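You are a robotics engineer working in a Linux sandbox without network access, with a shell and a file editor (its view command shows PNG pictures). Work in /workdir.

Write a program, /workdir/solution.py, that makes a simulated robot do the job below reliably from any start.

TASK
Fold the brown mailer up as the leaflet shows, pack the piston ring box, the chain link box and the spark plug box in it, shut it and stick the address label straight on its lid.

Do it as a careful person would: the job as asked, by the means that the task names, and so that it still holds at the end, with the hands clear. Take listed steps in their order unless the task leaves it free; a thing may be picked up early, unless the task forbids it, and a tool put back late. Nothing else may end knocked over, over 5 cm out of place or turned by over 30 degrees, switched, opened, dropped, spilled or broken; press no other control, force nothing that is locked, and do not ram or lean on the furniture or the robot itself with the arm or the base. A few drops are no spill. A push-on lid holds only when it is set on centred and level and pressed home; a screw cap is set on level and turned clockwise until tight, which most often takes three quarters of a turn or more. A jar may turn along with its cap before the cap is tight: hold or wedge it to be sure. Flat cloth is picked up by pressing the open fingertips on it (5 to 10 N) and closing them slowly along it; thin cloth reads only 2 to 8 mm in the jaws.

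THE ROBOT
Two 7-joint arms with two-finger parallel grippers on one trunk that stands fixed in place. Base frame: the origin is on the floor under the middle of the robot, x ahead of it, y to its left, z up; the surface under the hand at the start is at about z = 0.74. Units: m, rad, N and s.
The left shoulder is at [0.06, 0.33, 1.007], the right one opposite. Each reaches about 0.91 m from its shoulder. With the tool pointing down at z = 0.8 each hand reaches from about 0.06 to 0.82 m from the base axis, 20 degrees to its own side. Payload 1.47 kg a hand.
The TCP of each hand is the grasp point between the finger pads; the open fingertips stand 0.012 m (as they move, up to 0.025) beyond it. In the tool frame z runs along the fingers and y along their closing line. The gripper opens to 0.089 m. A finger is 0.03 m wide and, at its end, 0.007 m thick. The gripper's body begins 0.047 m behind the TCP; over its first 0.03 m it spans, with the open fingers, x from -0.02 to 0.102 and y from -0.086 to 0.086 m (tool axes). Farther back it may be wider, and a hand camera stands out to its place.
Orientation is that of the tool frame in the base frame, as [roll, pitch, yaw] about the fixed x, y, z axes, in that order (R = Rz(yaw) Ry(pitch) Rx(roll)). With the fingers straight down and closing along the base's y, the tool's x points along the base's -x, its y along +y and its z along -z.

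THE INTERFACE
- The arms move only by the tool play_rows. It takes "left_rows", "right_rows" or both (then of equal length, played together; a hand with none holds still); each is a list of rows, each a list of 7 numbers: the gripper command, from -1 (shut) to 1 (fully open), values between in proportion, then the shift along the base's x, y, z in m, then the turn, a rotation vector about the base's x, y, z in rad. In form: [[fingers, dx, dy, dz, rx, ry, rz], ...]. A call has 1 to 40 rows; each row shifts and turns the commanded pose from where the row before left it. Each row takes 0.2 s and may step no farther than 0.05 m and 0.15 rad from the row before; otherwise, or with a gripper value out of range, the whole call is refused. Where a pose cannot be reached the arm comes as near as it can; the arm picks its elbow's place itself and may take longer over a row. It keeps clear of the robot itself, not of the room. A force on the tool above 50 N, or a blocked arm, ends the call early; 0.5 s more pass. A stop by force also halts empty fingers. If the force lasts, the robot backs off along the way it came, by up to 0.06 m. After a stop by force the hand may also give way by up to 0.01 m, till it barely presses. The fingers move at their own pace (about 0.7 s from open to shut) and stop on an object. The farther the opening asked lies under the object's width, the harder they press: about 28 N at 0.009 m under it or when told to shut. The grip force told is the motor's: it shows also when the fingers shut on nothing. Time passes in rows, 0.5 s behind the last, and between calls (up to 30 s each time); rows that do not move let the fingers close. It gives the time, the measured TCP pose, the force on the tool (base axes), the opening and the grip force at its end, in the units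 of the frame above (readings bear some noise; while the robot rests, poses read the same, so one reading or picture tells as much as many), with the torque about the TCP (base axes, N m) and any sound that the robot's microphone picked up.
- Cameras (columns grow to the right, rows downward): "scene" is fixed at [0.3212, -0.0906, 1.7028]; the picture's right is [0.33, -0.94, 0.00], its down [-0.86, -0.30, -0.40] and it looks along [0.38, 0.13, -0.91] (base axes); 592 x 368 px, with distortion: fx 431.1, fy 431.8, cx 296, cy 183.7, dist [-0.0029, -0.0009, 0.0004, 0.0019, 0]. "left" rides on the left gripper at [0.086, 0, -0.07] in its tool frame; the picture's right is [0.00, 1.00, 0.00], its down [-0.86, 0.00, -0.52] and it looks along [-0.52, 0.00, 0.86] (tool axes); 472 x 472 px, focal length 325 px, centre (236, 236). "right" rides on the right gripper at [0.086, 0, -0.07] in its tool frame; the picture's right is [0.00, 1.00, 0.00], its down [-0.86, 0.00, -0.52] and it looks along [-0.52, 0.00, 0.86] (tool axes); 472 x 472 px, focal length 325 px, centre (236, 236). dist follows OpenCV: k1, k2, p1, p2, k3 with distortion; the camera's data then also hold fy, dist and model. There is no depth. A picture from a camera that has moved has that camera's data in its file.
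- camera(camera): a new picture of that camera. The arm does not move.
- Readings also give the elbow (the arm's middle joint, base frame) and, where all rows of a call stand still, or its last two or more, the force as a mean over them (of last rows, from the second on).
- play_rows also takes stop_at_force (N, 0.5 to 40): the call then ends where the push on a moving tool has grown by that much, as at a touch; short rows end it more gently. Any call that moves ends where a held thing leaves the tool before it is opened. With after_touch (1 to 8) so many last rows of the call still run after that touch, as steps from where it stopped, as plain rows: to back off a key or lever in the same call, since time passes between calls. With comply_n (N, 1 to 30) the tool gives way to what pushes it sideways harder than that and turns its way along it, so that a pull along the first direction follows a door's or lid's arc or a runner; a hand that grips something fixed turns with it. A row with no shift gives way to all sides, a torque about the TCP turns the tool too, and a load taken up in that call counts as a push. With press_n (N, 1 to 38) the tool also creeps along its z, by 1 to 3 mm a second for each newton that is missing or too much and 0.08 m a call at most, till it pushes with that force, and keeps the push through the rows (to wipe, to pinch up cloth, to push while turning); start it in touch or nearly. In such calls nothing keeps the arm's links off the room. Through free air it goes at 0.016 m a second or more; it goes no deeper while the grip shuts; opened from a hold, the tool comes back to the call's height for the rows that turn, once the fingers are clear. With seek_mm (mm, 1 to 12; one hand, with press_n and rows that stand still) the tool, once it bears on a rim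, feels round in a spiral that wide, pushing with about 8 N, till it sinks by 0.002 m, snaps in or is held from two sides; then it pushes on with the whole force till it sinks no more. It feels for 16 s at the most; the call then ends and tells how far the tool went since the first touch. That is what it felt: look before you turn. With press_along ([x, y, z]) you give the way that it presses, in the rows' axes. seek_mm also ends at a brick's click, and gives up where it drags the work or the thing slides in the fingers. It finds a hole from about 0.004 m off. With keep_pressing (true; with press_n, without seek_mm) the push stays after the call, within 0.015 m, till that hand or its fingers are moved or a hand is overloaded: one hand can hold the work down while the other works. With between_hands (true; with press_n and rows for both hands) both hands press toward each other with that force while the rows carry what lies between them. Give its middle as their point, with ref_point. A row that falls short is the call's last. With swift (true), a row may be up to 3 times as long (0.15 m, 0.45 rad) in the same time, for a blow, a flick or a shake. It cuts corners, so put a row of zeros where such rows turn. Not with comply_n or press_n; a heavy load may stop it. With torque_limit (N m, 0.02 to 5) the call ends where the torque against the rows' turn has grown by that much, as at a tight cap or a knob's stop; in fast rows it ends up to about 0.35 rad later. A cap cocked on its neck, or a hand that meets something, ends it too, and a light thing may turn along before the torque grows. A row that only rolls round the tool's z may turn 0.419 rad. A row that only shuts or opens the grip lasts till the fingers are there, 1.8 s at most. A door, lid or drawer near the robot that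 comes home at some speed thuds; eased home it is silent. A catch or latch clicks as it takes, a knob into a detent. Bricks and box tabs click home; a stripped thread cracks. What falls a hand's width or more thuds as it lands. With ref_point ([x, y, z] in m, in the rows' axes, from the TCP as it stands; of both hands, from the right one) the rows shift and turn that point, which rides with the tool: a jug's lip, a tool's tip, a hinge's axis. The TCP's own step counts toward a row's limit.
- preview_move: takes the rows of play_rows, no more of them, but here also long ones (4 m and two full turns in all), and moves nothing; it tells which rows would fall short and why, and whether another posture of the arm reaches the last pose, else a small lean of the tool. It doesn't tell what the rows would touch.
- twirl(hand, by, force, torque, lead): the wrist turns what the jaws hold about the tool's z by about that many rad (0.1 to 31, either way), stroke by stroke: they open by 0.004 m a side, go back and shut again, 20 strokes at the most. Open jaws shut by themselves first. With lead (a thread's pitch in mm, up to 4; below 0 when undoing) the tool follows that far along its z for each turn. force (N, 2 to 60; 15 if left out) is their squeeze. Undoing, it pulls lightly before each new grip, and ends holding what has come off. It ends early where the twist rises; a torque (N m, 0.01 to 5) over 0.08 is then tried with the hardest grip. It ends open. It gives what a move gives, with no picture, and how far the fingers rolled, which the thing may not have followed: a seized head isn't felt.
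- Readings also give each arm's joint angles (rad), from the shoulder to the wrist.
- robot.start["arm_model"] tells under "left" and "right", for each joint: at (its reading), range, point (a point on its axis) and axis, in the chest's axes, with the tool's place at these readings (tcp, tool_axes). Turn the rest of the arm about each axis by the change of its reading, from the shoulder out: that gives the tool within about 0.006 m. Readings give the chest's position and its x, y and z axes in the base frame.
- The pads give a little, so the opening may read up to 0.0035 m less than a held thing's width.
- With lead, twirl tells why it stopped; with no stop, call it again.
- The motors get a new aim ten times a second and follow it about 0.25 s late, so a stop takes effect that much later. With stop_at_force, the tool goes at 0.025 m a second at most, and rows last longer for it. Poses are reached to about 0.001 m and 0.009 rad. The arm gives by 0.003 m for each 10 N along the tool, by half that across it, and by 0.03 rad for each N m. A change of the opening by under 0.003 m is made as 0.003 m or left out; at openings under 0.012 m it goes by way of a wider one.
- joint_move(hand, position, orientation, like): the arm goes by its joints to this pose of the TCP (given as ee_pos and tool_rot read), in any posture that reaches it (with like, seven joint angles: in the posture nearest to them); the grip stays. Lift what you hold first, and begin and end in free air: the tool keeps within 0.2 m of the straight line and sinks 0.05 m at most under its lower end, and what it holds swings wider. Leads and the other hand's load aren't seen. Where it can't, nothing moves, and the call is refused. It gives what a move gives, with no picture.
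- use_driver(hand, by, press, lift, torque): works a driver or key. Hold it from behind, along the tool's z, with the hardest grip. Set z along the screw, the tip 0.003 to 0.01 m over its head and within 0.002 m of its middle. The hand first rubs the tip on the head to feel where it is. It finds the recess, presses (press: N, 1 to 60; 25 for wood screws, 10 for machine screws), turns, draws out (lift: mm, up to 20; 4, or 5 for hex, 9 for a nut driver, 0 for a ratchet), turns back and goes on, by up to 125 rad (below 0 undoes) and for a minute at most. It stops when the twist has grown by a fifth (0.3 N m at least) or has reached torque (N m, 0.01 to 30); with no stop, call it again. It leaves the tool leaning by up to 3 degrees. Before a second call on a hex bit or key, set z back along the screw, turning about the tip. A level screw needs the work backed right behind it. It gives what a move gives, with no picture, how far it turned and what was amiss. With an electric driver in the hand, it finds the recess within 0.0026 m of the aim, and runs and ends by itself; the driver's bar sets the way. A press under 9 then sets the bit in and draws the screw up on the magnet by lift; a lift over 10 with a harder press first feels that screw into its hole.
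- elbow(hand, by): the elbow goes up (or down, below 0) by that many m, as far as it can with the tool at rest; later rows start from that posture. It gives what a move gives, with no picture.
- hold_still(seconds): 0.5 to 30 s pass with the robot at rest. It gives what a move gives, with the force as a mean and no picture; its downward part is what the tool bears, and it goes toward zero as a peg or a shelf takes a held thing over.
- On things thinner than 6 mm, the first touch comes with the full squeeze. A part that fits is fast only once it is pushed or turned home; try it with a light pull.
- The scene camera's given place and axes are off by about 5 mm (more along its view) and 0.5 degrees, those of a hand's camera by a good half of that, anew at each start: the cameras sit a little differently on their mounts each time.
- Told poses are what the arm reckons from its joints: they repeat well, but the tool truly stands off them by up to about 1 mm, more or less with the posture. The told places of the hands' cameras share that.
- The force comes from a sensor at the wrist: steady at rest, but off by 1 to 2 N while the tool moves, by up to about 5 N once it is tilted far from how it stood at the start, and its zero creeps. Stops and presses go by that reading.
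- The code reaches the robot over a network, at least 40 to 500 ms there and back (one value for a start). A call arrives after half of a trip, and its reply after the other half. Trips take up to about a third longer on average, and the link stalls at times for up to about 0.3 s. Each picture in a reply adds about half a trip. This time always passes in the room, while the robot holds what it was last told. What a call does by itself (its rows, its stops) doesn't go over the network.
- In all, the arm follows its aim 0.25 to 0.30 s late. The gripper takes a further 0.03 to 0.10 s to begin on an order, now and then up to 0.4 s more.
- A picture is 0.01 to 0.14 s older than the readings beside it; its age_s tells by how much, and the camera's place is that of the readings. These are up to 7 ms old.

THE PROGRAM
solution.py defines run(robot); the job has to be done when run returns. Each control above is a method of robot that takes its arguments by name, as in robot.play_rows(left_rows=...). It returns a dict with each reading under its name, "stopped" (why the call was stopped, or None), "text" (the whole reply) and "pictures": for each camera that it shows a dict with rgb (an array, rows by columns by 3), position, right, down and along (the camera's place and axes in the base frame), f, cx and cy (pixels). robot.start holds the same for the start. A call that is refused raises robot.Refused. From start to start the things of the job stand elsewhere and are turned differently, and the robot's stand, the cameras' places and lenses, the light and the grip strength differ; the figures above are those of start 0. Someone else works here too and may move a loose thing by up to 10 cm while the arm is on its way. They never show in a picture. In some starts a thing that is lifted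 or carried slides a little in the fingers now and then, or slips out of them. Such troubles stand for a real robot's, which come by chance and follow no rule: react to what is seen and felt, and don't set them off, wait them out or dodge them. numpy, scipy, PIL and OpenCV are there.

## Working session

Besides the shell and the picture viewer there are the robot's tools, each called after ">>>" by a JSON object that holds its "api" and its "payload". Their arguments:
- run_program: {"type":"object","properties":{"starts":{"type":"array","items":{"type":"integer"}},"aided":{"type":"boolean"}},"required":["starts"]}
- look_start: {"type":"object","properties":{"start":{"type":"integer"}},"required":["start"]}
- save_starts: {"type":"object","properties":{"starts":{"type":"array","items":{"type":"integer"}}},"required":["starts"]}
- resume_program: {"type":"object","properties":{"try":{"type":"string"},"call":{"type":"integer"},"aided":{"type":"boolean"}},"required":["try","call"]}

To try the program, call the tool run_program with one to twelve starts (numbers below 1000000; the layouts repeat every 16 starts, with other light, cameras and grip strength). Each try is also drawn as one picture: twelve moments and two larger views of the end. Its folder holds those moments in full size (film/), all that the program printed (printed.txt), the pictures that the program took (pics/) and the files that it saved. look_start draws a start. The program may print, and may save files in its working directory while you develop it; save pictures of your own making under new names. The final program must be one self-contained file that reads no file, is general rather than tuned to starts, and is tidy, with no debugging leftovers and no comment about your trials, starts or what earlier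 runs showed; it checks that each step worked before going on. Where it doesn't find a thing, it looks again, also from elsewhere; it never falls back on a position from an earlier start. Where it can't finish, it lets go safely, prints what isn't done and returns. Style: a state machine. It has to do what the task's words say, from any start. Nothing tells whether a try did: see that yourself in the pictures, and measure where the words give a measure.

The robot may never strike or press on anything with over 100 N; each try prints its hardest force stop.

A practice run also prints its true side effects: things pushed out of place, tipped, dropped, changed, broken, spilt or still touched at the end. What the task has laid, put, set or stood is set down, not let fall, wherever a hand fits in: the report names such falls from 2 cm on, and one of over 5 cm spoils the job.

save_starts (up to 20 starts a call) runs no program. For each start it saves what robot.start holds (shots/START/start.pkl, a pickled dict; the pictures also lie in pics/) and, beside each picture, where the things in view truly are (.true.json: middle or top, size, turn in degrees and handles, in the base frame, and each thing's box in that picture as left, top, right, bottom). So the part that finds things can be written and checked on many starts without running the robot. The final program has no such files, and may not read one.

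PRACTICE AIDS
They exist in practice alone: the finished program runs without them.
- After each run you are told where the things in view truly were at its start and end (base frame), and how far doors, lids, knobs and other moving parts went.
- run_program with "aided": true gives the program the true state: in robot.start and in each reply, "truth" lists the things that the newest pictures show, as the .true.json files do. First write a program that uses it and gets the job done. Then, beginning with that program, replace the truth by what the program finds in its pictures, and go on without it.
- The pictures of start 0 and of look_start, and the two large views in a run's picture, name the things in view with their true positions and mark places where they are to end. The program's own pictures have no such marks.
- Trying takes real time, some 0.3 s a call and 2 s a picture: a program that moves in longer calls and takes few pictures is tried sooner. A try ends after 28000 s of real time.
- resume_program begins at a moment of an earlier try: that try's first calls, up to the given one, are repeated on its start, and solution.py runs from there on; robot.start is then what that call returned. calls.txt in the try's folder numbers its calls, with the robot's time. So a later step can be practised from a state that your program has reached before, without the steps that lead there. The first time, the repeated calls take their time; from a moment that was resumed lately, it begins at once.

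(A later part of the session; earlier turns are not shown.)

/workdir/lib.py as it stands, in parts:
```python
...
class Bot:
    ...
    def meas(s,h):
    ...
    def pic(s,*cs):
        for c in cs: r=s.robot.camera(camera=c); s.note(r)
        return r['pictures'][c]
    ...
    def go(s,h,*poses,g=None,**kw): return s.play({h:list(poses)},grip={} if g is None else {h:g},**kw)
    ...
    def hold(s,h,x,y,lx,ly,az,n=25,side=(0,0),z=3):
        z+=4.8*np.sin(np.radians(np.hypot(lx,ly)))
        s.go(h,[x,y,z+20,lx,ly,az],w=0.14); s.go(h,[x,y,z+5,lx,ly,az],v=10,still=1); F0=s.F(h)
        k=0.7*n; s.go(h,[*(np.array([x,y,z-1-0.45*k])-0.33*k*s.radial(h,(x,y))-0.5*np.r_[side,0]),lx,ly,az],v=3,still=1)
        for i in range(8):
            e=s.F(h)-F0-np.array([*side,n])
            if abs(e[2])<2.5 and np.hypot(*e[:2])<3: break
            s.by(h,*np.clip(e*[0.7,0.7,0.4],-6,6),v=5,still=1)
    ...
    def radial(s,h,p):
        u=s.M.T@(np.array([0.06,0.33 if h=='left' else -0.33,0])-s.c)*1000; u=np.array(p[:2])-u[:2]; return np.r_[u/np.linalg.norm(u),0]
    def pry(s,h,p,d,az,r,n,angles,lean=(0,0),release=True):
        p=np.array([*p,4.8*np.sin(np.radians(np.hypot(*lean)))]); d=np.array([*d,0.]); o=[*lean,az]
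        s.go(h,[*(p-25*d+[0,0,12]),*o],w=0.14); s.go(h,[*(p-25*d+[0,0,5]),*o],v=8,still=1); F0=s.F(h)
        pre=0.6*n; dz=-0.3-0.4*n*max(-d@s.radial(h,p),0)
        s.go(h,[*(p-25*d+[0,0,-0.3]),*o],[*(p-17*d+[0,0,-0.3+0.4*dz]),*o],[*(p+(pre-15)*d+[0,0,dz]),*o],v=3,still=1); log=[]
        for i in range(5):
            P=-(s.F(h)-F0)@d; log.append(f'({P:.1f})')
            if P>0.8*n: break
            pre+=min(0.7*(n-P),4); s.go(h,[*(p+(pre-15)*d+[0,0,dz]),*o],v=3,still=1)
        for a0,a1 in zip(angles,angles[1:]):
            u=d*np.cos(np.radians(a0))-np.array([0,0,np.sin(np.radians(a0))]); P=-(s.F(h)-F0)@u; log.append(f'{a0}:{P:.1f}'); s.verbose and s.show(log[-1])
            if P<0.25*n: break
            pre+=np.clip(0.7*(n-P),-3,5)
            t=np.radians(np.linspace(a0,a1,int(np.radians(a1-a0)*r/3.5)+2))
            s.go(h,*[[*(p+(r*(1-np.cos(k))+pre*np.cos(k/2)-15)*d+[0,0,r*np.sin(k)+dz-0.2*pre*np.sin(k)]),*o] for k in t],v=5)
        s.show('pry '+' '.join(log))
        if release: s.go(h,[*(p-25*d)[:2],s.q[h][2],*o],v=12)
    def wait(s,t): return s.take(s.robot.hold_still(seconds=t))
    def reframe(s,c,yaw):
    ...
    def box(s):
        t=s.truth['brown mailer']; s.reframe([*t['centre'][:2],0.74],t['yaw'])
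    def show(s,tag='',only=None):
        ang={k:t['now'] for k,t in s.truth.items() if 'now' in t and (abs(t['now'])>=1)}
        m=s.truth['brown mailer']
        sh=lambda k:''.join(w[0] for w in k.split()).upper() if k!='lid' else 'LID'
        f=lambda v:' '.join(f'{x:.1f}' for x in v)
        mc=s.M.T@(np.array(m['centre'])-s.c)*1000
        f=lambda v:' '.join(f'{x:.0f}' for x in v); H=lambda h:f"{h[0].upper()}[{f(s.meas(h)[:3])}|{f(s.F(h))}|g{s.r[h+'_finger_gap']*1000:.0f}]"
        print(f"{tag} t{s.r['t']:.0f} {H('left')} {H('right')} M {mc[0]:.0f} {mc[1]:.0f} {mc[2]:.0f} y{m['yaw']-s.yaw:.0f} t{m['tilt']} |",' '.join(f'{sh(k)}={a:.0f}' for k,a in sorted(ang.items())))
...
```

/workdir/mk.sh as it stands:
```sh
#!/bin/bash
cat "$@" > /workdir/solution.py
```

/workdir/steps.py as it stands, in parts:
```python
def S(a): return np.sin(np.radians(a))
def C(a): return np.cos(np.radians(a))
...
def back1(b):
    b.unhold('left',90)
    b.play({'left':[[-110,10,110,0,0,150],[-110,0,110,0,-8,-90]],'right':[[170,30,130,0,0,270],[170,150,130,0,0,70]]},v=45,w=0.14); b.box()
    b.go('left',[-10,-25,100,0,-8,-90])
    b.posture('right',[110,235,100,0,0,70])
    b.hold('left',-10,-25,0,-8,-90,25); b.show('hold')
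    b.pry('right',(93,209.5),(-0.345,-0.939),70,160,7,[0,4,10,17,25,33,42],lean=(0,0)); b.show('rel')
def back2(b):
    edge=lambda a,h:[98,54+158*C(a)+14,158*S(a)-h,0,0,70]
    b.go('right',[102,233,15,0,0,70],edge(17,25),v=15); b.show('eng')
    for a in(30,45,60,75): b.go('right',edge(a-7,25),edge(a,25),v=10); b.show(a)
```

>>> {"api": "resume_program", "payload": {"try": "037_start13", "call": 19, "aided": true}}

```text
start 13: the program crashed; ended at 88 s after 17 calls; force stops 1, the hardest at 50 N; side effects: parcel is still touched; picture: runs/038_start13/film.png
truly, at the start (base frame, m): brown mailer middle [0.459, -0.053, 0.741], turned -94.0 degrees; piston ring box middle [0.447, 0.264, 0.748], turned -10.0 degrees; brown mailer inside top [0.463, -0.053, 0.743], turned -94.0 degrees; chain link box middle [0.726, 0.177, 0.748], turned 61.0 degrees; spark plug box middle [0.581, 0.235, 0.75], turned -64.0 degrees; address label middle [0.638, -0.281, 0.815], turned -114.0 degrees; brown mailer right outer wall middle [0.45, -0.175, 0.741], turned to -0.0 degrees (shut 90.0, open 0.0); brown mailer right wall top middle [0.447, -0.21, 0.741], turned to 0.0 degrees (shut 90.0, open 0.0); brown mailer right front ear middle [0.367, -0.158, 0.741], turned to -0.0 degrees (shut 90.0, open 0.0); brown mailer right inner wall middle [0.445, -0.244, 0.741], turned to 0.0 degrees (shut 90.0, open 0.0); brown mailer right back ear middle [0.535, -0.17, 0.741], turned to 0.0 degrees (shut 90.0, open 0.0); brown mailer front wall middle [0.374, -0.047, 0.741], turned to 0.0 degrees (shut 90.0, open 0.0); brown mailer left inner wall middle [0.473, 0.138, 0.741], turned to 0.0 degrees (shut 90.0, open 0.0); new cylinder barrel middle [0.44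, 0.428, 0.778], turned -90.0 degrees; brown mailer back wall middle [0.544, -0.059, 0.741], turned to -0.0 degrees (shut 90.0, open 0.0); brown mailer left wall top middle [0.47, 0.104, 0.741], turned to 0.0 degrees (shut 90.0, open 0.0)
truly, at the end (base frame, m): brown mailer middle [0.453, -0.051, 0.741], turned -94.0 degrees; piston ring box middle [0.447, 0.264, 0.748], turned -10.0 degrees; brown mailer inside top [0.457, -0.051, 0.743], turned -94.0 degrees; chain link box middle [0.726, 0.177, 0.748], turned 61.0 degrees; spark plug box middle [0.581, 0.235, 0.75], turned -64.0 degrees; address label middle [0.638, -0.281, 0.815], turned -114.0 degrees; brown mailer front wall middle [0.396, -0.048, 0.773], turned to 84.8 degrees (shut 90.0, open 0.0); brown mailer right lid wing middle [0.616, -0.164, 0.742], turned to 0.9 degrees (shut 90.0, open 0.0); brown mailer left front ear middle [0.4, 0.063, 0.771], turned to -8.0 degrees (shut 90.0, open 0.0); brown mailer left outer wall middle [0.46, 0.071, 0.742], turned to 0.1 degrees (shut 90.0, open 0.0); brown mailer back wall middle [0.538, -0.056, 0.742], turned to 0.4 degrees (shut 90.0, open 0.0); brown mailer tuck flap middle [0.702, -0.067, 0.742], turned to 0.2 degrees (shut 90.0, open 0.0); brown mailer right front ear middle [0.386, -0.158, 0.771], turned to -8.0 degrees (shut 90.0, open 0.0); brown mailer lid middle [0.622, -0.062, 0.742], turned to -0.6 degrees (shut 90.0, open 0.0); brown mailer right outer wall middle [0.445, -0.173, 0.741], turned to 0.0 degrees (shut 90.0, open 0.0); brown mailer right back ear middle [0.53, -0.167, 0.742], turned to 0.2 degrees (shut 90.0, open 0.0)
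truly, parts that move: brown mailer right outer wall turns from 90 (shut) to 0 (open) degrees: -0 at the start, -0 to 0.1 on the way, 0 at the end; brown mailer right wall top turns from 90 (shut) to 0 (open) degrees: 0 at the start, 0 to 0 on the way, -0 at the end; brown mailer right front ear turns from 90 (shut) to 0 (open) degrees: -0 at the start, -20.9 to -0 on the way, -8 at the end; brown mailer right inner wall turns from 90 (shut) to 0 (open) degrees: 0 at the start, 0 to 0 on the way, -0 at the end; brown mailer right back ear turns from 90 (shut) to 0 (open) degrees: 0 at the start, 0 to 0.2 on the way, 0.2 at the end; brown mailer front wall turns from 90 (shut) to 0 (open) degrees: 0 at the start, 0 to 144 on the way, 84.8 at the end; brown mailer left inner wall turns from 90 (shut) to 0 (open) degrees: 0 at the start, 0 to 0 on the way, -0 at the end; brown mailer back wall turns from 90 (shut) to 0 (open) degrees: -0 at the start, -0 to 11 on the way, 0.4 at the end
right [ 0.25  0.69 -0.    1.36 -0.    1.09  0.65]
hold t74 L[-11 -27 4|-1 -2 24|g0] R[110 235 100|-0 0 0|g0] M 0 0 1 y0 t0 | FW=85 LFE=-8 RFE=-8
0:7.6 t80 L[-11 -27 4|-1 -2 24|g0] R[100 224 0|2 8 0|g0] M 0 0 1 y0 t0 | FW=85 LFE=-8 RFE=-8
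4:7.8 t82 L[-11 -27 4|-2 -3 24|g0] R[100 224 11|2 8 -0|g0] M 0 0 1 y-1 t0 | BW=3 FW=85 LFE=-8 LID=2 RFE=-8 RLW=2
10:6.9 t84 L[-11 -27 4|-2 -3 24|g0] R[100 221 27|4 7 0|g0] M 0 0 1 y-1 t0 | BW=6 FW=85 LFE=-8 LID=5 RFE=-8 RLW=4
17:6.4 t86 L[-11 -27 4|-2 -3 24|g0] R[100 217 45|5 6 0|g0] M 0 0 1 y-1 t0 | BW=11 FW=85 LFE=-8 LID=9 RFE=-8 RLW=4
   STOPPED stopped in row 6 (left hand): the force on the tool passed its limit at 50 N (the readings
stop t88 L[-12 -27 5|0 0 1|g0] R[95 212 52|-0 1 0|g0] M 0 0 1 y-1 t0 | FW=85 LFE=-8 RFE=-8
Traceback (most recent call last):
  File "solution.py", line 182, in run
    back1(b); back2(b)
    ~~~~~^^^
  File "solution.py", line 175, in back1
    b.pry('right',(93,209.5),(-0.345,-0.939),70,160,7,[0,4,10,17,25,33,42],lean=(0,0)); b.show('rel')
    ~~~~~^^^^^^^^^^^^^^^^^^^^^^^^^^^^^^^^^^^^^^^^^^^^^^^^^^^^^^^^^^^^^^^^^^^^^^^^^^^^^
  File "solution.py", line 139, in pry
    s.go(h,*[[*(p+(r*(1-np.cos(k))+pre*np.cos(k/2)-15)*d+[0,0,r*np.sin(k)+dz-0.2*pre*np.sin(k)]),*o] for k in t],v=5)
    ~~~~^^^^^^^^^^^^^^^^^^^^^^^^^^^^^^^^^^^^^^^^^^^^^^^^^^^^^^^^^^^^^^^^^^^^^^^^^^^^^^^^^^^^^^^^^^^^^^^^^^^^^^^^^^^^^
  File "solution.py", line 103, in go
    def go(s,h,*poses,g=None,**kw): return s.play({h:list(poses)},grip={} if g is None else {h:g},**kw)
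                                           ~~~~~~^^^^^^^^^^^^^^^^^^^^^^^^^^^^^^^^^^^^^^^^^^^^^^^^^^^^^^
  File "solution.py", line 82, in play
    r=s.take(s.robot.play_rows(**{h+'_rows':s.rows(s.q[h],seq[h][a:a+40],gs[h][a:a+40]) for h in hs},**kw))
  File "solution.py", line 53, in take
    if r.get('stopped') and 'as was asked' not in r['stopped']: print('   STOPPED',r['stopped'][:90]); 'held thing' in r['stopped'] or s.show('stop'); assert s.lax or 'held thing' in r['stopped']
                                                                                                                                                              ^^^^^^^^^^^^^^^^^^^^^^^^^^^^^^^^^^^^^
AssertionError
```

```bash
cd /workdir; python3 - <<'EOF'
s=open('lib.py').read()
s=s.replace("def pry(s,h,p,d,az,r,n,angles,lean=(0,0),release=True):","def pry(s,h,p,d,az,r,n,angles,lean=(0,0),release=True,m=None):\n        m=np.array([*(d if m is None else m),0.])")
s=s.replace("p+(r*(1-np.cos(k))+pre*np.cos(k/2)-15)*d+","p+r*(1-np.cos(k))*m+(pre*np.cos(k/2)-15)*d+")
open('lib.py','w').write(s)
s=open('steps.py').read()
s=s.replace("[0,4,10,17,25,33,42],lean=(0,0))","[0,4,10,17,25,33,42],m=(0,-1))")
s=s.replace("""    b.hold('left',-10,-25,0,-8,-90,25); b.show('hold')
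""","""def back1b(b):
    b.hold('left',0,-25,0,-8,-90,18); b.show('hold')
""")
open('steps.py','w').write(s)
EOF
cat > e.py <<'EOF'
def run(robot):
    b=Bot(robot); b.box(); b.verbose=True
    back1b(b); back2(b)
EOF
./mk.sh lib.py steps.py e.py; sed -n 19,30p runs/038_start13/calls.txt
```

```text
19 51.6 s play_rows
20 52.6 s play_rows
21 55.0 s play_rows
22 63.5 s play_rows
23 65.1 s play_rows
24 67.3 s joint_move
25 68.6 s play_rows
26 70.0 s play_rows
27 72.2 s play_rows
28 73.3 s play_rows
29 74.5 s play_rows
30 76.0 s play_rows
```

>>> {"api": "resume_program", "payload": {"try": "038_start13", "call": 24, "aided": true}}

```text
start 13: the program ran to its end; ended at 104 s after 20 calls; force stops 0; side effects: parcel is still touched; picture: runs/039_start13/film.png
truly, at the start (base frame, m): brown mailer middle [0.459, -0.053, 0.741], turned -94.0 degrees; piston ring box middle [0.447, 0.264, 0.748], turned -10.0 degrees; brown mailer inside top [0.463, -0.053, 0.743], turned -94.0 degrees; chain link box middle [0.726, 0.177, 0.748], turned 61.0 degrees; spark plug box middle [0.581, 0.235, 0.75], turned -64.0 degrees; address label middle [0.638, -0.281, 0.815], turned -114.0 degrees; brown mailer right outer wall middle [0.45, -0.175, 0.741], turned to -0.0 degrees (shut 90.0, open 0.0); brown mailer right wall top middle [0.447, -0.21, 0.741], turned to 0.0 degrees (shut 90.0, open 0.0); brown mailer right front ear middle [0.367, -0.158, 0.741], turned to -0.0 degrees (shut 90.0, open 0.0); brown mailer right inner wall middle [0.445, -0.244, 0.741], turned to 0.0 degrees (shut 90.0, open 0.0); brown mailer right back ear middle [0.535, -0.17, 0.741], turned to 0.0 degrees (shut 90.0, open 0.0); brown mailer front wall middle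 [0.374, -0.047, 0.741], turned to 0.0 degrees (shut 90.0, open 0.0); brown mailer left inner wall middle [0.473, 0.138, 0.741], turned to 0.0 degrees (shut 90.0, open 0.0); new cylinder barrel middle [0.44, 0.428, 0.778], turned -90.0 degrees; brown mailer back wall middle [0.544, -0.059, 0.741], turned to -0.0 degrees (shut 90.0, open 0.0); brown mailer left wall top middle [0.47, 0.104, 0.741], turned to 0.0 degrees (shut 90.0, open 0.0)
truly, at the end (base frame, m): brown mailer middle [0.451, -0.052, 0.741], turned -94.0 degrees; piston ring box middle [0.447, 0.264, 0.748], turned -10.0 degrees; brown mailer inside top [0.455, -0.052, 0.743], turned -94.0 degrees; chain link box middle [0.726, 0.177, 0.748], turned 61.0 degrees; spark plug box middle [0.581, 0.235, 0.75], turned -64.0 degrees; address label middle [0.638, -0.281, 0.815], turned -114.0 degrees; brown mailer front wall middle [0.394, -0.048, 0.773], turned to 84.8 degrees (shut 90.0, open 0.0); brown mailer left front ear middle [0.4, 0.063, 0.771], turned to -8.0 degrees (shut 90.0, open 0.0); brown mailer right front ear middle [0.383, -0.158, 0.771], turned to -8.0 degrees (shut 90.0, open 0.0); brown mailer back wall middle [0.536, -0.059, 0.746], turned to 7.3 degrees (shut 90.0, open 0.0); brown mailer left outer wall middle [0.46, 0.07, 0.742], turned to 0.0 degrees (shut 90.0, open 0.0); brown mailer right outer wall middle [0.442, -0.174, 0.742], turned to 0.0 degrees (shut 90.0, open 0.0); brown mailer right lid wing middle [0.607, -0.167, 0.77], turned to 0.0 degrees (shut 90.0, open 0.0); brown mailer right back ear middle [0.526, -0.169, 0.745], turned to 0.2 degrees (shut 90.0, open 0.0); brown mailer left back ear middle [0.543, 0.053, 0.745], turned to 0.0 degrees (shut 90.0, open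 0.0); brown mailer left wall top middle [0.463, 0.105, 0.742], turned to -0.0 degrees (shut 90.0, open 0.0)
truly, parts that move: brown mailer right outer wall turns from 90 (shut) to 0 (open) degrees: -0 at the start, -0 to -0 on the way, 0 at the end; brown mailer right wall top turns from 90 (shut) to 0 (open) degrees: 0 at the start, 0 to 0 on the way, -0 at the end; brown mailer right front ear turns from 90 (shut) to 0 (open) degrees: -0 at the start, -8 to -0 on the way, -8 at the end; brown mailer right inner wall turns from 90 (shut) to 0 (open) degrees: 0 at the start, 0 to 0 on the way, -0 at the end; brown mailer right back ear turns from 90 (shut) to 0 (open) degrees: 0 at the start, 0 to 0.2 on the way, 0.2 at the end; brown mailer front wall turns from 90 (shut) to 0 (open) degrees: 0 at the start, 0 to 85 on the way, 84.8 at the end; brown mailer left inner wall turns from 90 (shut) to 0 (open) degrees: 0 at the start, 0 to 0 on the way, -0 at the end; brown mailer back wall turns from 90 (shut) to 0 (open) degrees: -0 at the start, -0 to 34.1 on the way, 7.3 at the end
hold t74 L[-0 -26 5|-1 -1 17|g0] R[110 235 100|0 0 0|g0] M 1 0 1 y0 t0 | FW=85 LFE=-8 RFE=-8
0:8.1 t80 L[-0 -27 4|-1 -1 18|g0] R[100 224 0|2 8 0|g0] M 1 0 1 y-1 t0 | FW=85 LFE=-8 RFE=-8
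4:7.9 t81 L[-1 -27 4|-1 -2 18|g0] R[100 223 10|3 8 -0|g0] M 1 -1 1 y-1 t0 | BW=3 FW=85 LFE=-8 LID=2 RFE=-8 RLW=2
10:6.9 t83 L[-1 -27 4|-1 -2 18|g0] R[100 221 27|3 7 0|g0] M 1 -1 1 y-1 t0 | BW=6 FW=85 LFE=-8 LID=5 RFE=-8 RLW=3
17:5.9 t86 L[-1 -27 4|-1 -2 18|g0] R[100 217 45|3 6 0|g0] M 1 -1 2 y-1 t0 | BW=11 FW=85 LFE=-8 LID=9 RFE=-8 RLW=4
25:6.1 t88 L[-1 -27 4|-1 -2 18|g0] R[100 208 67|2 6 1|g0] M 1 -1 2 y-1 t0 | BW=17 FW=85 LFE=-8 LID=13 RFE=-8 RLW=4
33:6.6 t90 L[-1 -27 4|-1 -2 17|g0] R[100 196 87|3 6 1|g0] M 1 -1 1 y-1 t0 | BW=25 FW=85 LFE=-8 LID=14 RFE=-8 RLW=5
pry (8.1) 0:8.1 4:7.9 10:6.9 17:5.9 25:6.1 33:6.6 t93 L[-1 -27 4|-1 -2 18|g0] R[99 181 107|3 5 2|g0] M 1 -1 1 y-1 t0 | BW=34 FW=85 LFE=-8 LID=14 RFE=-8 RLW=5
rel t95 L[-1 -27 4|-1 -2 18|g0] R[101 232 104|0 0 0|g0] M 1 -1 1 y-1 t0 | BW=8 FW=85 LFE=-8 LID=14 RFE=-8 RLW=1
eng t97 L[-1 -27 4|-1 -2 18|g0] R[99 222 23|0 7 1|g0] M 1 -1 1 y-1 t0 | BW=10 FW=85 LFE=-8 LID=-2 RFE=-8 RLW=1
30 t98 L[-1 -28 4|-2 -4 19|g0] R[101 210 59|2 10 3|g0] M 1 -2 1 y-1 t0 | BW=19 FW=85 LFE=-8 LID=4 RFE=-8 RLW=3
45 t100 L[-1 -28 4|-1 -4 18|g0] R[102 187 96|3 11 7|g0] M 1 -2 1 y-1 t0 | BW=28 FW=85 LFE=-8 LID=16 RFE=-8 RLW=6
60 t102 L[-1 -28 4|-1 -4 18|g0] R[101 151 116|3 6 3|g0] M 1 -2 1 y-1 t0 | BW=23 FW=85 LFE=-8 LID=48 RFE=-8 RLW=9 TF=-10
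75 t104 L[-1 -28 4|-1 -4 18|g0] R[99 108 127|0 0 -0|g0] M 1 -2 1 y-1 t0 | BW=7 FW=85 LFE=-8 LID=48 RFE=-8 TF=-10
```

```bash
cd /workdir; python3 - <<'EOF'
s=open('lib.py').read()
s=s.replace("release=True,m=None):","release=True,m=None,tilt=0):")
s=s.replace("r*np.sin(k)+dz-0.2*pre*np.sin(k)]),*o] for k in t],v=5)","r*np.sin(k)+dz-0.2*pre*np.sin(k)]),o[0]+tilt*np.degrees(k)/angles[-1],*o[1:]] for k in t],v=5)")
s=s.replace("if release: s.go(h,[*(p-25*d)[:2],s.q[h][2],*o],v=12)","if release: s.go(h,[*(p-25*d)[:2],*s.q[h][2:]],v=15)")
open('lib.py','w').write(s)
s=open('steps.py').read()
s=s.replace("[0,4,10,17,25,33,42],m=(0,-1))","[0,5,12,20,30,41,53,65],m=(0,-1),tilt=15)")
s=s[:s.index('def back2')]+'''def back2(b):
    face=lambda r,a,ly:[30,54+r*C(a)+1.5*S(a)+4.8*C(ly),1.5+r*S(a)-1.5*C(a)-4.8*S(ly),0,ly,0]
    b.go('right',[102,225,50,10,0,70],v=15); b.show('eng')
    for q in([102,170,90,15,0,70],[102,110,110,15,0,70],[102,68,110,15,0,70],[100,45,105,15,10,70],[60,52,75,10,25,40],face(45,105,35),face(42,125,35),face(42,140,35),face(42,148,35),face(42,153,35)):
        b.go('right',q,v=12,still=1); b.show('p')
    b.wait(8); b.go('right',face(45,125,35),face(50,100,40),face(50,70,45),v=8); b.show('rel'); b.go('right',[150,130,90,20,40,0],v=15); b.show('away'); b.pic('scene')
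'''
open('steps.py','w').write(s)
EOF
sed -i 's/b.verbose=True/b.verbose=False/' e.py; ./mk.sh lib.py steps.py e.py
```

```text
(no output)
```

>>> {"api": "resume_program", "payload": {"try": "038_start13", "call": 24, "aided": true}}

```text
start 13: the program ran to its end; ended at 135 s after 31 calls; force stops 0; side effects: parcel is still touched; picture: runs/040_start13/film.png
truly, at the start (base frame, m): brown mailer middle [0.459, -0.053, 0.741], turned -94.0 degrees; piston ring box middle [0.447, 0.264, 0.748], turned -10.0 degrees; brown mailer inside top [0.463, -0.053, 0.743], turned -94.0 degrees; chain link box middle [0.726, 0.177, 0.748], turned 61.0 degrees; spark plug box middle [0.581, 0.235, 0.75], turned -64.0 degrees; address label middle [0.638, -0.281, 0.815], turned -114.0 degrees; brown mailer right outer wall middle [0.45, -0.175, 0.741], turned to -0.0 degrees (shut 90.0, open 0.0); brown mailer right wall top middle [0.447, -0.21, 0.741], turned to 0.0 degrees (shut 90.0, open 0.0); brown mailer right front ear middle [0.367, -0.158, 0.741], turned to -0.0 degrees (shut 90.0, open 0.0); brown mailer right inner wall middle [0.445, -0.244, 0.741], turned to 0.0 degrees (shut 90.0, open 0.0); brown mailer right back ear middle [0.535, -0.17, 0.741], turned to 0.0 degrees (shut 90.0, open 0.0); brown mailer front wall middle [0.374, -0.047, 0.741], turned to 0.0 degrees (shut 90.0, open 0.0); brown mailer left inner wall middle [0.473, 0.138, 0.741], turned to 0.0 degrees (shut 90.0, open 0.0); new cylinder barrel middle [0.44, 0.428, 0.778], turned -90.0 degrees; brown mailer back wall middle [0.544, -0.059, 0.741], turned to -0.0 degrees (shut 90.0, open 0.0); brown mailer left wall top middle [0.47, 0.104, 0.741],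 turned to 0.0 degrees (shut 90.0, open 0.0)
truly, at the end (base frame, m): brown mailer middle [0.453, -0.052, 0.741], turned -94.0 degrees; piston ring box middle [0.447, 0.264, 0.748], turned -10.0 degrees; brown mailer inside top [0.457, -0.052, 0.743], turned -94.0 degrees; chain link box middle [0.726, 0.177, 0.748], turned 61.0 degrees; spark plug box middle [0.581, 0.235, 0.75], turned -64.0 degrees; address label middle [0.638, -0.281, 0.815], turned -114.0 degrees; brown mailer front wall middle [0.396, -0.048, 0.773], turned to 84.8 degrees (shut 90.0, open 0.0); brown mailer right lid wing middle [0.611, -0.164, 0.773], turned to 0.8 degrees (shut 90.0, open 0.0); brown mailer left front ear middle [0.399, 0.063, 0.771], turned to -8.0 degrees (shut 90.0, open 0.0); brown mailer back wall middle [0.537, -0.057, 0.75], turned to 15.9 degrees (shut 90.0, open 0.0); brown mailer right front ear middle [0.386, -0.159, 0.771], turned to -8.0 degrees (shut 90.0, open 0.0); brown mailer right back ear middle [0.528, -0.168, 0.75], turned to 0.2 degrees (shut 90.0, open 0.0); brown mailer left outer wall middle [0.46, 0.071, 0.742], turned to 0.0 degrees (shut 90.0, open 0.0); brown mailer right outer wall middle [0.445, -0.174, 0.742], turned to 0.0 degrees (shut 90.0, open 0.0); label feeder middle [0.682, -0.301, 0.777], turned -114.0 degrees; brown mailer left back ear middle [0.542, 0.054, 0.75], turned to 0.0 degrees (shut 90.0, open 0.0)
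truly, parts that move: brown mailer right outer wall turns from 90 (shut) to 0 (open) degrees: -0 at the start, -0 to -0 on the way, 0 at the end; brown mailer right wall top turns from 90 (shut) to 0 (open) degrees: 0 at the start, 0 to 0 on the way, -0 at the end; brown mailer right front ear turns from 90 (shut) to 0 (open) degrees: -0 at the start, -8 to -0 on the way, -8 at the end; brown mailer right inner wall turns from 90 (shut) to 0 (open) degrees: 0 at the start, 0 to 0 on the way, 0 at the end; brown mailer right back ear turns from 90 (shut) to 0 (open) degrees: 0 at the start, 0 to 0.2 on the way, 0.2 at the end; brown mailer front wall turns from 90 (shut) to 0 (open) degrees: 0 at the start, 0 to 84.9 on the way, 84.8 at the end; brown mailer left inner wall turns from 90 (shut) to 0 (open) degrees: 0 at the start, 0 to 0 on the way, 0 at the end; brown mailer back wall turns from 90 (shut) to 0 (open) degrees: -0 at the start, -0 to 58.8 on the way, 15.9 at the end
hold t74 L[-1 -26 5|-0 -1 17|g0] R[110 235 100|-0 0 0|g0] M 0 0 1 y0 t0 | FW=85 LFE=-8 RFE=-8
pry (7.8) 0:7.8 5:7.7 12:7.1 20:6.3 30:5.7 41:5.5 53:4.7 t97 L[-1 -26 4|-1 -2 17|g0] R[98 127 143|3 3 3|g0] M 0 -1 1 y-1 t0 | BW=59 FW=85 LFE=-8 LID=13 RFE=-8 RLW=5
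rel t100 L[-1 -26 4|-1 -2 18|g0] R[102 232 141|0 -0 0|g0] M 0 -1 1 y-1 t0 | BW=16 FW=85 LFE=-8 LID=13 RFE=-8
eng t102 L[-1 -26 4|-1 -2 17|g0] R[101 224 50|0 0 0|g0] M 0 -1 1 y-1 t0 | BW=16 FW=85 LFE=-8 LID=-1 RFE=-8
p t104 L[-1 -26 4|-1 -2 17|g0] R[102 169 90|-0 -0 0|g0] M 0 -1 1 y-1 t0 | BW=16 FW=85 LFE=-8 LID=-1 RFE=-8
p t106 L[-1 -26 4|-1 -2 18|g0] R[102 109 110|0 0 0|g0] M 0 -1 1 y-1 t0 | BW=16 FW=85 LFE=-8 LID=-1 RFE=-8
p t108 L[-1 -26 4|-1 -2 17|g0] R[102 67 110|0 0 0|g0] M 0 -1 1 y-1 t0 | BW=16 FW=85 LFE=-8 LID=-1 RFE=-8
p t109 L[-1 -26 4|-1 -2 17|g0] R[100 44 105|0 0 0|g0] M 0 -1 1 y-1 t0 | BW=16 FW=85 LFE=-8 LID=-1 RFE=-8
p t112 L[-1 -26 4|-1 -2 18|g0] R[60 52 75|-0 -0 -0|g0] M 0 -1 1 y-1 t0 | BW=16 FW=85 LFE=-8 LID=-1 RFE=-8
p t115 L[-1 -26 4|-1 -2 17|g0] R[31 47 43|0 -0 0|g0] M 0 -1 1 y-1 t0 | BW=16 FW=85 LFE=-8 LID=-1 RFE=-8
p t116 L[-1 -26 4|-1 -2 17|g0] R[30 34 34|0 0 -0|g0] M 0 -1 1 y-1 t0 | BW=16 FW=85 LFE=-8 LID=-1 RFE=-8
p t117 L[-1 -26 4|-1 -2 17|g0] R[30 26 27|-0 -0 0|g0] M 0 -1 1 y-1 t0 | BW=16 FW=85 LFE=-8 LID=-1 RFE=-8
p t118 L[-0 -26 4|-1 -2 17|g0] R[30 23 23|0 0 -0|g0] M 0 -1 1 y-1 t0 | BW=16 FW=85 LFE=-8 LID=-1 RFE=-8
p t120 L[-0 -26 4|-1 -2 17|g0] R[30 20 19|0 -0 -0|g0] M 0 -1 1 y-1 t0 | BW=16 FW=85 LFE=-8 LID=-1 RFE=-8
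rel t131 L[-1 -26 4|-1 -2 18|g0] R[30 75 44|-0 -0 -0|g0] M 1 0 1 y-1 t0 | BW=16 FW=85 LFE=-8 LID=-1 RFE=-8
away t134 L[-0 -26 4|-2 -2 18|g0] R[150 129 90|-0 -1 0|g0] M 1 0 1 y-1 t0 | BW=16 FW=85 LFE=-8 LID=-1 RFE=-8
```

```bash
cd /workdir; python3 - <<'EOF'
s=open('steps.py').read()
s=s.replace("""    b.go('right',[102,225,50,10,0,70],v=15); b.show('eng')
    for q in([102,170,90,15,0,70],[102,110,110,15,0,70],[102,68,110,15,0,70],""","""    edge=lambda a,h,lx:[99,54+156*C(a)+14+1.5*S(a),1.5+156*S(a)-h,lx,0,70]
    b.go('right',[99,232,60,0,0,70],[99,230,5,0,0,70],v=15); b.show('eng')
    b.go('right',edge(16,40,0),edge(20,37,0),edge(25,33,0),edge(30,29,3),edge(35,27,6),v=6); b.show(35)
    for q in(edge(50,27,12),edge(70,35,15),edge(90,48,15),""")
open('steps.py','w').write(s)
EOF
cat > e.py <<'EOF'
def run(robot):
    b=Bot(robot); b.box()
    back2(b)
EOF
./mk.sh lib.py steps.py e.py; grep -n " 99\.\| 100\." runs/040_start13/calls.txt
```

```text
40:40 99.5 s play_rows
```

>>> {"api": "resume_program", "payload": {"try": "040_start13", "call": 40, "aided": true}}

```text
start 13: the program ran to its end; ended at 139 s after 16 calls; force stops 0; side effects: parcel is still touched; picture: runs/041_start13/film.png
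truly, at the start (base frame, m): brown mailer middle [0.459, -0.053, 0.741], turned -94.0 degrees; piston ring box middle [0.447, 0.264, 0.748], turned -10.0 degrees; brown mailer inside top [0.463, -0.053, 0.743], turned -94.0 degrees; chain link box middle [0.726, 0.177, 0.748], turned 61.0 degrees; spark plug box middle [0.581, 0.235, 0.75], turned -64.0 degrees; address label middle [0.638, -0.281, 0.815], turned -114.0 degrees; brown mailer right outer wall middle [0.45, -0.175, 0.741], turned to -0.0 degrees (shut 90.0, open 0.0); brown mailer right wall top middle [0.447, -0.21, 0.741], turned to 0.0 degrees (shut 90.0, open 0.0); brown mailer right front ear middle [0.367, -0.158, 0.741], turned to -0.0 degrees (shut 90.0, open 0.0); brown mailer right inner wall middle [0.445, -0.244, 0.741], turned to 0.0 degrees (shut 90.0, open 0.0); brown mailer right back ear middle [0.535, -0.17, 0.741], turned to 0.0 degrees (shut 90.0, open 0.0); brown mailer front wall middle [0.374, -0.047, 0.741], turned to 0.0 degrees (shut 90.0, open 0.0); brown mailer left inner wall middle [0.473, 0.138, 0.741], turned to 0.0 degrees (shut 90.0, open 0.0); new cylinder barrel middle [0.44, 0.428, 0.778], turned -90.0 degrees; brown mailer back wall middle [0.544, -0.059, 0.741], turned to -0.0 degrees (shut 90.0, open 0.0); brown mailer left wall top middle [0.47, 0.104, 0.741], turned to 0.0 degrees (shut 90.0, open 0.0)
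truly, at the end (base frame, m): brown mailer middle [0.452, -0.052, 0.741], turned -94.0 degrees; piston ring box middle [0.447, 0.264, 0.748], turned -10.0 degrees; brown mailer inside top [0.456, -0.052, 0.743], turned -94.0 degrees; chain link box middle [0.726, 0.177, 0.748], turned 61.0 degrees; spark plug box middle [0.581, 0.235, 0.75], turned -64.0 degrees; address label middle [0.638, -0.281, 0.815], turned -114.0 degrees; brown mailer front wall middle [0.396, -0.048, 0.773], turned to 84.8 degrees (shut 90.0, open 0.0); brown mailer right lid wing middle [0.6, -0.162, 0.8], turned to 28.4 degrees (shut 90.0, open 0.0); brown mailer back wall middle [0.535, -0.057, 0.755], turned to 25.2 degrees (shut 90.0, open 0.0); brown mailer left front ear middle [0.4, 0.063, 0.771], turned to -8.0 degrees (shut 90.0, open 0.0); brown mailer right front ear middle [0.385, -0.159, 0.771], turned to -8.0 degrees (shut 90.0, open 0.0); brown mailer right back ear middle [0.526, -0.168, 0.754], turned to 0.2 degrees (shut 90.0, open 0.0); brown mailer left outer wall middle [0.46, 0.07, 0.742], turned to 0.0 degrees (shut 90.0, open 0.0); brown mailer right outer wall middle [0.444, -0.174, 0.742], turned to 0.0 degrees (shut 90.0, open 0.0); label feeder middle [0.682, -0.301, 0.777], turned -114.0 degrees; brown mailer left back ear middle [0.541, 0.054, 0.754], turned to 0.0 degrees (shut 90.0, open 0.0)
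truly, parts that move: brown mailer right outer wall turns from 90 (shut) to 0 (open) degrees: -0 at the start, -0 to -0 on the way, 0 at the end; brown mailer right wall top turns from 90 (shut) to 0 (open) degrees: 0 at the start, 0 to 0 on the way, -0 at the end; brown mailer right front ear turns from 90 (shut) to 0 (open) degrees: -0 at the start, -8 to -0 on the way, -8 at the end; brown mailer right inner wall turns from 90 (shut) to 0 (open) degrees: 0 at the start, 0 to 0 on the way, 0 at the end; brown mailer right back ear turns from 90 (shut) to 0 (open) degrees: 0 at the start, 0 to 0.2 on the way, 0.2 at the end; brown mailer front wall turns from 90 (shut) to 0 (open) degrees: 0 at the start, 0 to 84.9 on the way, 84.8 at the end; brown mailer left inner wall turns from 90 (shut) to 0 (open) degrees: 0 at the start, 0 to 0 on the way, 0 at the end; brown mailer back wall turns from 90 (shut) to 0 (open) degrees: -0 at the start, -0 to 73 on the way, 25.2 at the end
eng t102 L[-0 -25 4|-1 -2 18|g0] R[99 231 5|-0 0 0|g0] M 0 0 1 y0 t0 | BW=16 FW=85 LFE=-8 LID=-1 RFE=-8
35 t106 L[-0 -25 4|-1 -2 17|g0] R[99 197 64|0 1 -0|g0] M 0 0 1 y0 t0 | BW=34 FW=85 LFE=-8 LID=2 RFE=-8
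p t108 L[-0 -25 4|-1 -2 17|g0] R[99 169 94|-0 1 -0|g0] M 0 0 1 y0 t0 | BW=46 FW=85 LFE=-8 LID=4 RFE=-8 RLW=8 TF=-2
p t110 L[-0 -26 4|-1 -2 17|g0] R[99 127 117|-0 4 4|g0] M 1 0 1 y0 t0 | BW=62 FW=85 LFE=-8 LID=4 RFE=-8 RLW=28 TF=-11
p t112 L[-0 -26 4|-1 -2 17|g0] R[101 70 110|2 2 1|g0] M 1 0 1 y0 t0 | BW=73 FW=85 LFE=-8 LID=7 RFE=-8 RLW=68 TF=-2
p t113 L[-0 -26 4|-1 -2 17|g0] R[100 45 105|0 0 -0|g0] M 1 0 1 y0 t0 | BW=27 FW=85 LFE=-8 LID=7 RFE=-8 RLW=38 TF=-2
p t116 L[-0 -26 4|-1 -2 17|g0] R[60 53 75|-0 -0 0|g0] M 1 0 1 y0 t0 | BW=27 FW=85 LFE=-8 RFE=-8 RLW=38 TF=-2
p t119 L[-0 -26 4|-1 -2 17|g0] R[30 49 42|-0 -0 -0|g0] M 1 0 1 y0 t0 | BW=27 FW=85 LFE=-8 RFE=-8 RLW=38 TF=-2
p t120 L[-0 -26 4|-0 -2 17|g0] R[29 35 34|0 -0 -0|g0] M 1 0 1 y0 t0 | BW=27 FW=85 LFE=-8 RFE=-8 RLW=38 TF=-2
p t122 L[-0 -26 4|-1 -2 17|g0] R[30 28 27|0 -0 -0|g0] M 1 0 1 y0 t0 | BW=27 FW=85 LFE=-8 RFE=-8 RLW=38 TF=-2
p t123 L[-0 -26 4|-1 -2 17|g0] R[29 24 22|0 -0 -0|g0] M 1 0 1 y0 t0 | BW=27 FW=85 LFE=-8 RFE=-8 RLW=38 TF=-2
p t124 L[-0 -26 4|-1 -2 17|g0] R[29 22 19|-0 -0 -0|g0] M 1 0 1 y0 t0 | BW=27 FW=85 LFE=-8 RFE=-8 RLW=38 TF=-2
rel t136 L[-0 -25 4|-0 -2 17|g0] R[30 76 45|0 -0 -0|g0] M 1 0 1 y0 t0 | BW=26 FW=85 LFE=-8 RFE=-8 RLW=38 TF=-1
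away t138 L[-0 -25 4|-1 -2 17|g0] R[150 131 90|-0 -1 0|g0] M 1 0 1 y0 t0 | BW=25 FW=85 LFE=-8 RFE=-8 RLW=28 TF=-1
```

```bash
cd /workdir; python3 - <<'EOF'
s=open('steps.py').read()
s=s.replace("[0,5,12,20,30,41,53,65],m=(0,-1),tilt=15)","[0,5,12,20,30,41,53,65,76],m=(0,-1),tilt=16,release=False)\n    b.go('right',[105,160,150,16,0,70],[105,215,130,10,0,70],[105,285,130,10,0,70],v=15)")
s=s[:s.index('def back2')]+'''def back2(b):
    face=lambda r,a,ly:[30,54+r*C(a)+1.5*S(a)+4.8*C(ly),1.5+r*S(a)-1.5*C(a)-4.8*S(ly),0,ly,0]
    edge=lambda a,h,lx:[35,54+223*C(a)+15,1.5+223*S(a)-h,lx,0,90]
    b.go('right',[35,292,130,15,0,80],[35,290,35,15,0,90],v=20); b.show('eng')
    b.go('right',edge(22,50,15),edge(27,50,15),edge(32,52,12),edge(40,55,10),v=8); b.show(40)
    for q in(edge(55,58,5),edge(70,60,0),edge(88,62,0),[30,50,130,0,15,70],[30,52,85,0,30,30],face(45,105,35),face(42,125,35),face(42,140,35),face(42,148,35),face(42,153,35)):
        b.go('right',q,v=12,still=1); b.show('p')
    b.wait(8); b.go('right',face(45,125,35),face(50,100,40),face(50,70,45),v=8); b.show('rel'); b.go('right',[150,130,90,20,40,0],v=15); b.show('away'); b.pic('scene')
'''
open('steps.py','w').write(s)
EOF
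cat > e.py <<'EOF'
def run(robot):
    b=Bot(robot); b.box()
    back1b(b); back2(b)
EOF
./mk.sh lib.py steps.py e.py
```

```text
(no output)
```

>>> {"api": "resume_program", "payload": {"try": "038_start13", "call": 24, "aided": true}}

```text
start 13: the program ran to its end; ended at 140 s after 32 calls; force stops 0; side effects: parcel is still touched; picture: runs/042_start13/film.png
truly, at the start (base frame, m): brown mailer middle [0.459, -0.053, 0.741], turned -94.0 degrees; piston ring box middle [0.447, 0.264, 0.748], turned -10.0 degrees; brown mailer inside top [0.463, -0.053, 0.743], turned -94.0 degrees; chain link box middle [0.726, 0.177, 0.748], turned 61.0 degrees; spark plug box middle [0.581, 0.235, 0.75], turned -64.0 degrees; address label middle [0.638, -0.281, 0.815], turned -114.0 degrees; brown mailer right outer wall middle [0.45, -0.175, 0.741], turned to -0.0 degrees (shut 90.0, open 0.0); brown mailer right wall top middle [0.447, -0.21, 0.741], turned to 0.0 degrees (shut 90.0, open 0.0); brown mailer right front ear middle [0.367, -0.158, 0.741], turned to -0.0 degrees (shut 90.0, open 0.0); brown mailer right inner wall middle [0.445, -0.244, 0.741], turned to 0.0 degrees (shut 90.0, open 0.0); brown mailer right back ear middle [0.535, -0.17, 0.741], turned to 0.0 degrees (shut 90.0, open 0.0); brown mailer front wall middle [0.374, -0.047, 0.741], turned to 0.0 degrees (shut 90.0, open 0.0); brown mailer left inner wall middle [0.473, 0.138, 0.741], turned to 0.0 degrees (shut 90.0, open 0.0); new cylinder barrel middle [0.44, 0.428, 0.778], turned -90.0 degrees; brown mailer back wall middle [0.544, -0.059, 0.741], turned to -0.0 degrees (shut 90.0, open 0.0); brown mailer left wall top middle [0.47, 0.104, 0.741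], turned to 0.0 degrees (shut 90.0, open 0.0)
truly, at the end (base frame, m): brown mailer middle [0.444, -0.052, 0.741], turned -94.0 degrees; piston ring box middle [0.447, 0.264, 0.748], turned -10.0 degrees; brown mailer inside top [0.448, -0.052, 0.743], turned -94.0 degrees; chain link box middle [0.726, 0.177, 0.748], turned 61.0 degrees; spark plug box middle [0.581, 0.235, 0.75], turned -64.0 degrees; address label middle [0.638, -0.281, 0.815], turned -114.0 degrees; brown mailer front wall middle [0.387, -0.047, 0.773], turned to 84.6 degrees (shut 90.0, open 0.0); brown mailer right lid wing middle [0.545, -0.162, 0.842], turned to 0.8 degrees (shut 90.0, open 0.0); brown mailer back wall middle [0.51, -0.057, 0.771], turned to 67.2 degrees (shut 90.0, open 0.0); brown mailer left front ear middle [0.393, 0.064, 0.771], turned to -8.0 degrees (shut 90.0, open 0.0); brown mailer right front ear middle [0.376, -0.158, 0.771], turned to -8.0 degrees (shut 90.0, open 0.0); brown mailer left outer wall middle [0.454, 0.071, 0.742], turned to 0.4 degrees (shut 90.0, open 0.0); brown mailer right back ear middle [0.501, -0.168, 0.769], turned to 0.2 degrees (shut 90.0, open 0.0); brown mailer right outer wall middle [0.435, -0.174, 0.742], turned to 0.5 degrees (shut 90.0, open 0.0); brown mailer left back ear middle [0.518, 0.054, 0.769], turned to 0.0 degrees (shut 90.0, open 0.0); label feeder middle [0.682, -0.301, 0.777], turned -114.0 degrees
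truly, parts that move: brown mailer right outer wall turns from 90 (shut) to 0 (open) degrees: -0 at the start, -0 to 0.5 on the way, 0.5 at the end; brown mailer right wall top turns from 90 (shut) to 0 (open) degrees: 0 at the start, 0 to 0 on the way, 0 at the end; brown mailer right front ear turns from 90 (shut) to 0 (open) degrees: -0 at the start, -8 to -0 on the way, -8 at the end; brown mailer right inner wall turns from 90 (shut) to 0 (open) degrees: 0 at the start, 0 to 0 on the way, 0 at the end; brown mailer right back ear turns from 90 (shut) to 0 (open) degrees: 0 at the start, 0 to 0.2 on the way, 0.2 at the end; brown mailer front wall turns from 90 (shut) to 0 (open) degrees: 0 at the start, 0 to 84.9 on the way, 84.6 at the end; brown mailer left inner wall turns from 90 (shut) to 0 (open) degrees: 0 at the start, 0 to 0 on the way, 0 at the end; brown mailer back wall turns from 90 (shut) to 0 (open) degrees: -0 at the start, -0 to 124.2 on the way, 67.2 at the end
hold t74 L[-1 -26 4|-1 -2 18|g0] R[110 235 100|-0 0 0|g0] M 0 0 1 y0 t0 | FW=85 LFE=-8 RFE=-8
pry (7.9) 0:7.9 5:8.1 12:6.7 20:5.7 30:5.6 41:5.5 53:3.8 65:-0.1 t97 L[-1 -27 4|-2 -2 18|g0] R[95 124 141|0 -0 0|g0] M 0 0 1 y-1 t0 | BW=14 FW=85 LFE=-8 LID=14 RFE=-8
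rel t100 L[-1 -27 4|-1 -2 18|g0] R[105 283 130|0 0 0|g0] M 0 0 1 y-1 t0 | BW=14 FW=85 LFE=-8 LID=14 RFE=-8
eng t103 L[-1 -27 4|-2 -2 18|g0] R[35 289 36|1 -0 1|g0] M 0 0 1 y-1 t0 | BW=14 FW=85 LFE=-8 LID=-1 RFE=-8
40 t106 L[-1 -29 4|-3 -6 21|g0] R[37 242 94|1 5 3|g0] M 0 -9 1 y-1 t0 | BW=31 FW=85 LFE=-8 LID=6 RFE=-8 TF=2
p t108 L[-1 -29 4|-2 -5 19|g0] R[35 196 127|0 1 1|g0] M 0 -9 1 y-1 t0 | BW=46 FW=85 LFE=-8 LID=8 RFE=-8 TF=3
p t110 L[-0 -29 4|-2 -5 20|g0] R[36 144 151|1 1 0|g0] M 0 -9 1 y-1 t0 | BW=59 FW=85 LFE=-8 LID=11 RFE=-8 TF=4
p t112 L[-0 -29 4|-2 -5 19|g0] R[35 76 162|1 1 0|g0] M 0 -9 1 y-1 t0 | BW=79 FW=85 LFE=-8 LID=10 RFE=-8 TF=3
p t115 L[-0 -29 4|-2 -5 19|g0] R[30 49 130|0 1 0|g0] M 0 -9 1 y-1 t0 | BW=92 FW=85 LFE=-8 LID=7 RFE=-8 TF=1
p t118 L[-0 -29 4|-2 -4 19|g0] R[30 51 85|0 1 -0|g0] M 0 -9 1 y-1 t0 | BW=92 FW=85 LFE=-8 LID=4 RFE=-8 TF=1
p t120 L[-0 -29 4|-1 -4 19|g0] R[30 47 42|-1 2 -0|g0] M 0 -9 1 y-1 t0 | BW=95 FW=85 LFE=-8 RFE=-8 TF=1
p t122 L[-0 -29 4|-2 -5 19|g0] R[30 38 37|-0 6 4|g0] M 0 -9 1 y-1 t0 | BW=106 FW=85 LFE=-8 LID=-4 RFE=-8 TF=1
p t123 L[-0 -29 4|-2 -5 19|g0] R[30 34 34|0 10 11|g0] M 0 -9 1 y-1 t0 | BW=113 FW=85 LFE=-8 LID=-14 RFE=-8 TF=1
p t124 L[-0 -29 4|-2 -5 19|g0] R[30 33 33|1 11 15|g0] M 0 -9 1 y-1 t0 | BW=115 FW=85 LFE=-8 LID=-17 RFE=-8 TF=1
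p t125 L[-0 -29 4|-2 -5 19|g0] R[30 31 30|1 10 17|g0] M 0 -9 1 y-1 t0 | BW=119 FW=85 LFE=-8 LID=-25 RFE=-8 TF=1
rel t137 L[-0 -29 4|-1 -4 20|g0] R[30 75 45|-0 -0 0|g0] M 0 -9 1 y-1 t0 | BW=81 FW=85 LFE=-8 LID=-14 RFE=-8 TF=1
away t139 L[-0 -29 4|-1 -4 18|g0] R[150 129 90|-0 -0 -0|g0] M 1 -9 1 y-1 t0 | BW=67 FW=85 LFE=-8 LID=-14 RFE=-8 TF=1
```

```bash
cd /workdir; python3 - <<'EOF'
s=open('lib.py').read()
a=s.index("    def pry("); b=s.index("    def wait(")
s=s[:a]+'''    def give(s,h,p):
        r=s.radial(h,p); t=np.array([-r[1],r[0],0]); z=np.array([0,0,1.]); o=np.outer
        return 0.55*o(r,r)+0.65*o(t,t)+0.5*o(z,z)+0.33*o(r,z)+0.33*o(z,r)
    def pry(s,h,p,d,az,r,n,angles,release=True,m=None,tilt=0):
        m=np.array([*(d if m is None else m),0.]); p=np.array([*p,0.]); d=np.array([*d,0.]); z=np.array([0,0,1.]); G=s.give(h,p)
        cs=lambda k:(np.cos(np.radians(k)),np.sin(np.radians(k)))
        want=lambda k:-n*(d+(d@m)*(m*(cs(k)[0]-1)-z*cs(k)[1]))
        def pose(k,corr):
            t=p+r*(1-cs(k)[0])*m+r*cs(k)[1]*z-15*d-G@want(k)+corr; t[2]=min(t[2]-0.5,1.3*r*cs(k)[1]-0.3)
            return [*t,tilt*k/angles[-1],0,az]
        s.go(h,[*(p-25*d+12*z),0,0,az],w=0.14); s.go(h,[*(p-25*d+5*z),0,0,az],v=8,still=1); F0=s.F(h); corr=np.zeros(3); log=[]
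        s.go(h,[*(p-25*d-0.3*z),0,0,az],[*(p-17*d-0.8*z),0,0,az],pose(0,corr),v=3,still=1)
        def fix(k):
            F=s.F(h)-F0; w=m*cs(k)[1]+z*cs(k)[0]; e=F-want(k); e-=(e@w)*w; P=F@want(k)/n; log.append(f'{k}:{P:.1f}'); s.verbose and s.show(log[-1])
            c=0.8*G@e; corr[:]+=c*min(1,4/max(np.linalg.norm(c),1e-6)); return P
        for i in range(5):
            if fix(0)>0.8*n: break
            corr[2]=0; s.go(h,pose(0,corr),v=3,still=1)
        for a0,a1 in zip(angles,angles[1:]):
            s.go(h,*[pose(k,corr) for k in np.linspace(a0,a1,int(np.radians(a1-a0)*r/3.5)+2)],v=5)
            if fix(a1)<0.25*n: break
        s.show('pry '+' '.join(log))
        if release: s.go(h,[*(p-25*d)[:2],*s.q[h][2:]],v=15)
    def track(s,h,*poses,v=8,gain=1.,tag=None,most=25):
        off=s.q[h][:3]-s.meas(h)[:3]
        for q in poses:
            q=np.array(q,float); s.go(h,q+np.r_[off,0,0,0],v=v); off+=gain*(q[:3]-s.meas(h)[:3]); off*=min(1,most/max(np.linalg.norm(off),1e-6))
            if tag: s.show(tag)
'''+s[b:]
open('lib.py','w').write(s)
s=open('steps.py').read()
s=s.replace("160,7,[0,5,12,20,30,41,53,65,76],m=(0,-1),tilt=16,release=False)","157,5.7,[0,5,12,20,30,40,50,60,70],m=(0,-1),tilt=14,release=False)")
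s=s.replace("[105,160,150,16,0,70],[105,215,130,10,0,70]","[105,160,140,14,0,70],[105,215,125,10,0,70]")
s=s.replace("b.hold('left',0,-25,0,-8,-90,18)","b.hold('left',0,-26,0,-8,-90,22)")
s=s[:s.index('def back2')]+'''def back2(b):
    face=lambda r,a,ly:[30,54+r*C(a)+1.5*S(a)+4.8*C(ly),1.5+r*S(a)-1.5*C(a)-4.8*S(ly),0,ly,0]
    edge=lambda a,h,lx:[35,54+223*C(a)+15+1.5*S(a),1.5+223*S(a)-h,lx,0,90]
    b.go('right',[35,296,130,15,0,80],[35,295,5,15,0,90],v=20); b.show('eng')
    b.go('right',edge(12,43,15),edge(16,40,15),edge(20,37,15),edge(25,34,15),edge(32,31,12),edge(40,35,10),v=8); b.show(40)
    b.go('right',edge(55,50,5),edge(70,60,0),edge(88,62,0),[30,50,130,0,15,70],[30,52,85,0,30,30],face(52,97,35),v=14); b.show('p')
    b.track('right',*[face(52,a,35) for a in(107,117,127,137,145,150,150)],tag='tr')
    b.wait(8); b.go('right',face(52,135,35),face(52,110,35),face(50,90,40),face(50,70,45),v=6); b.show('rel'); b.go('right',[150,130,90,20,40,0],v=15); b.show('away'); b.pic('scene')
'''
open('steps.py','w').write(s)
EOF
./mk.sh lib.py steps.py e.py
```

```text
(no output)
```

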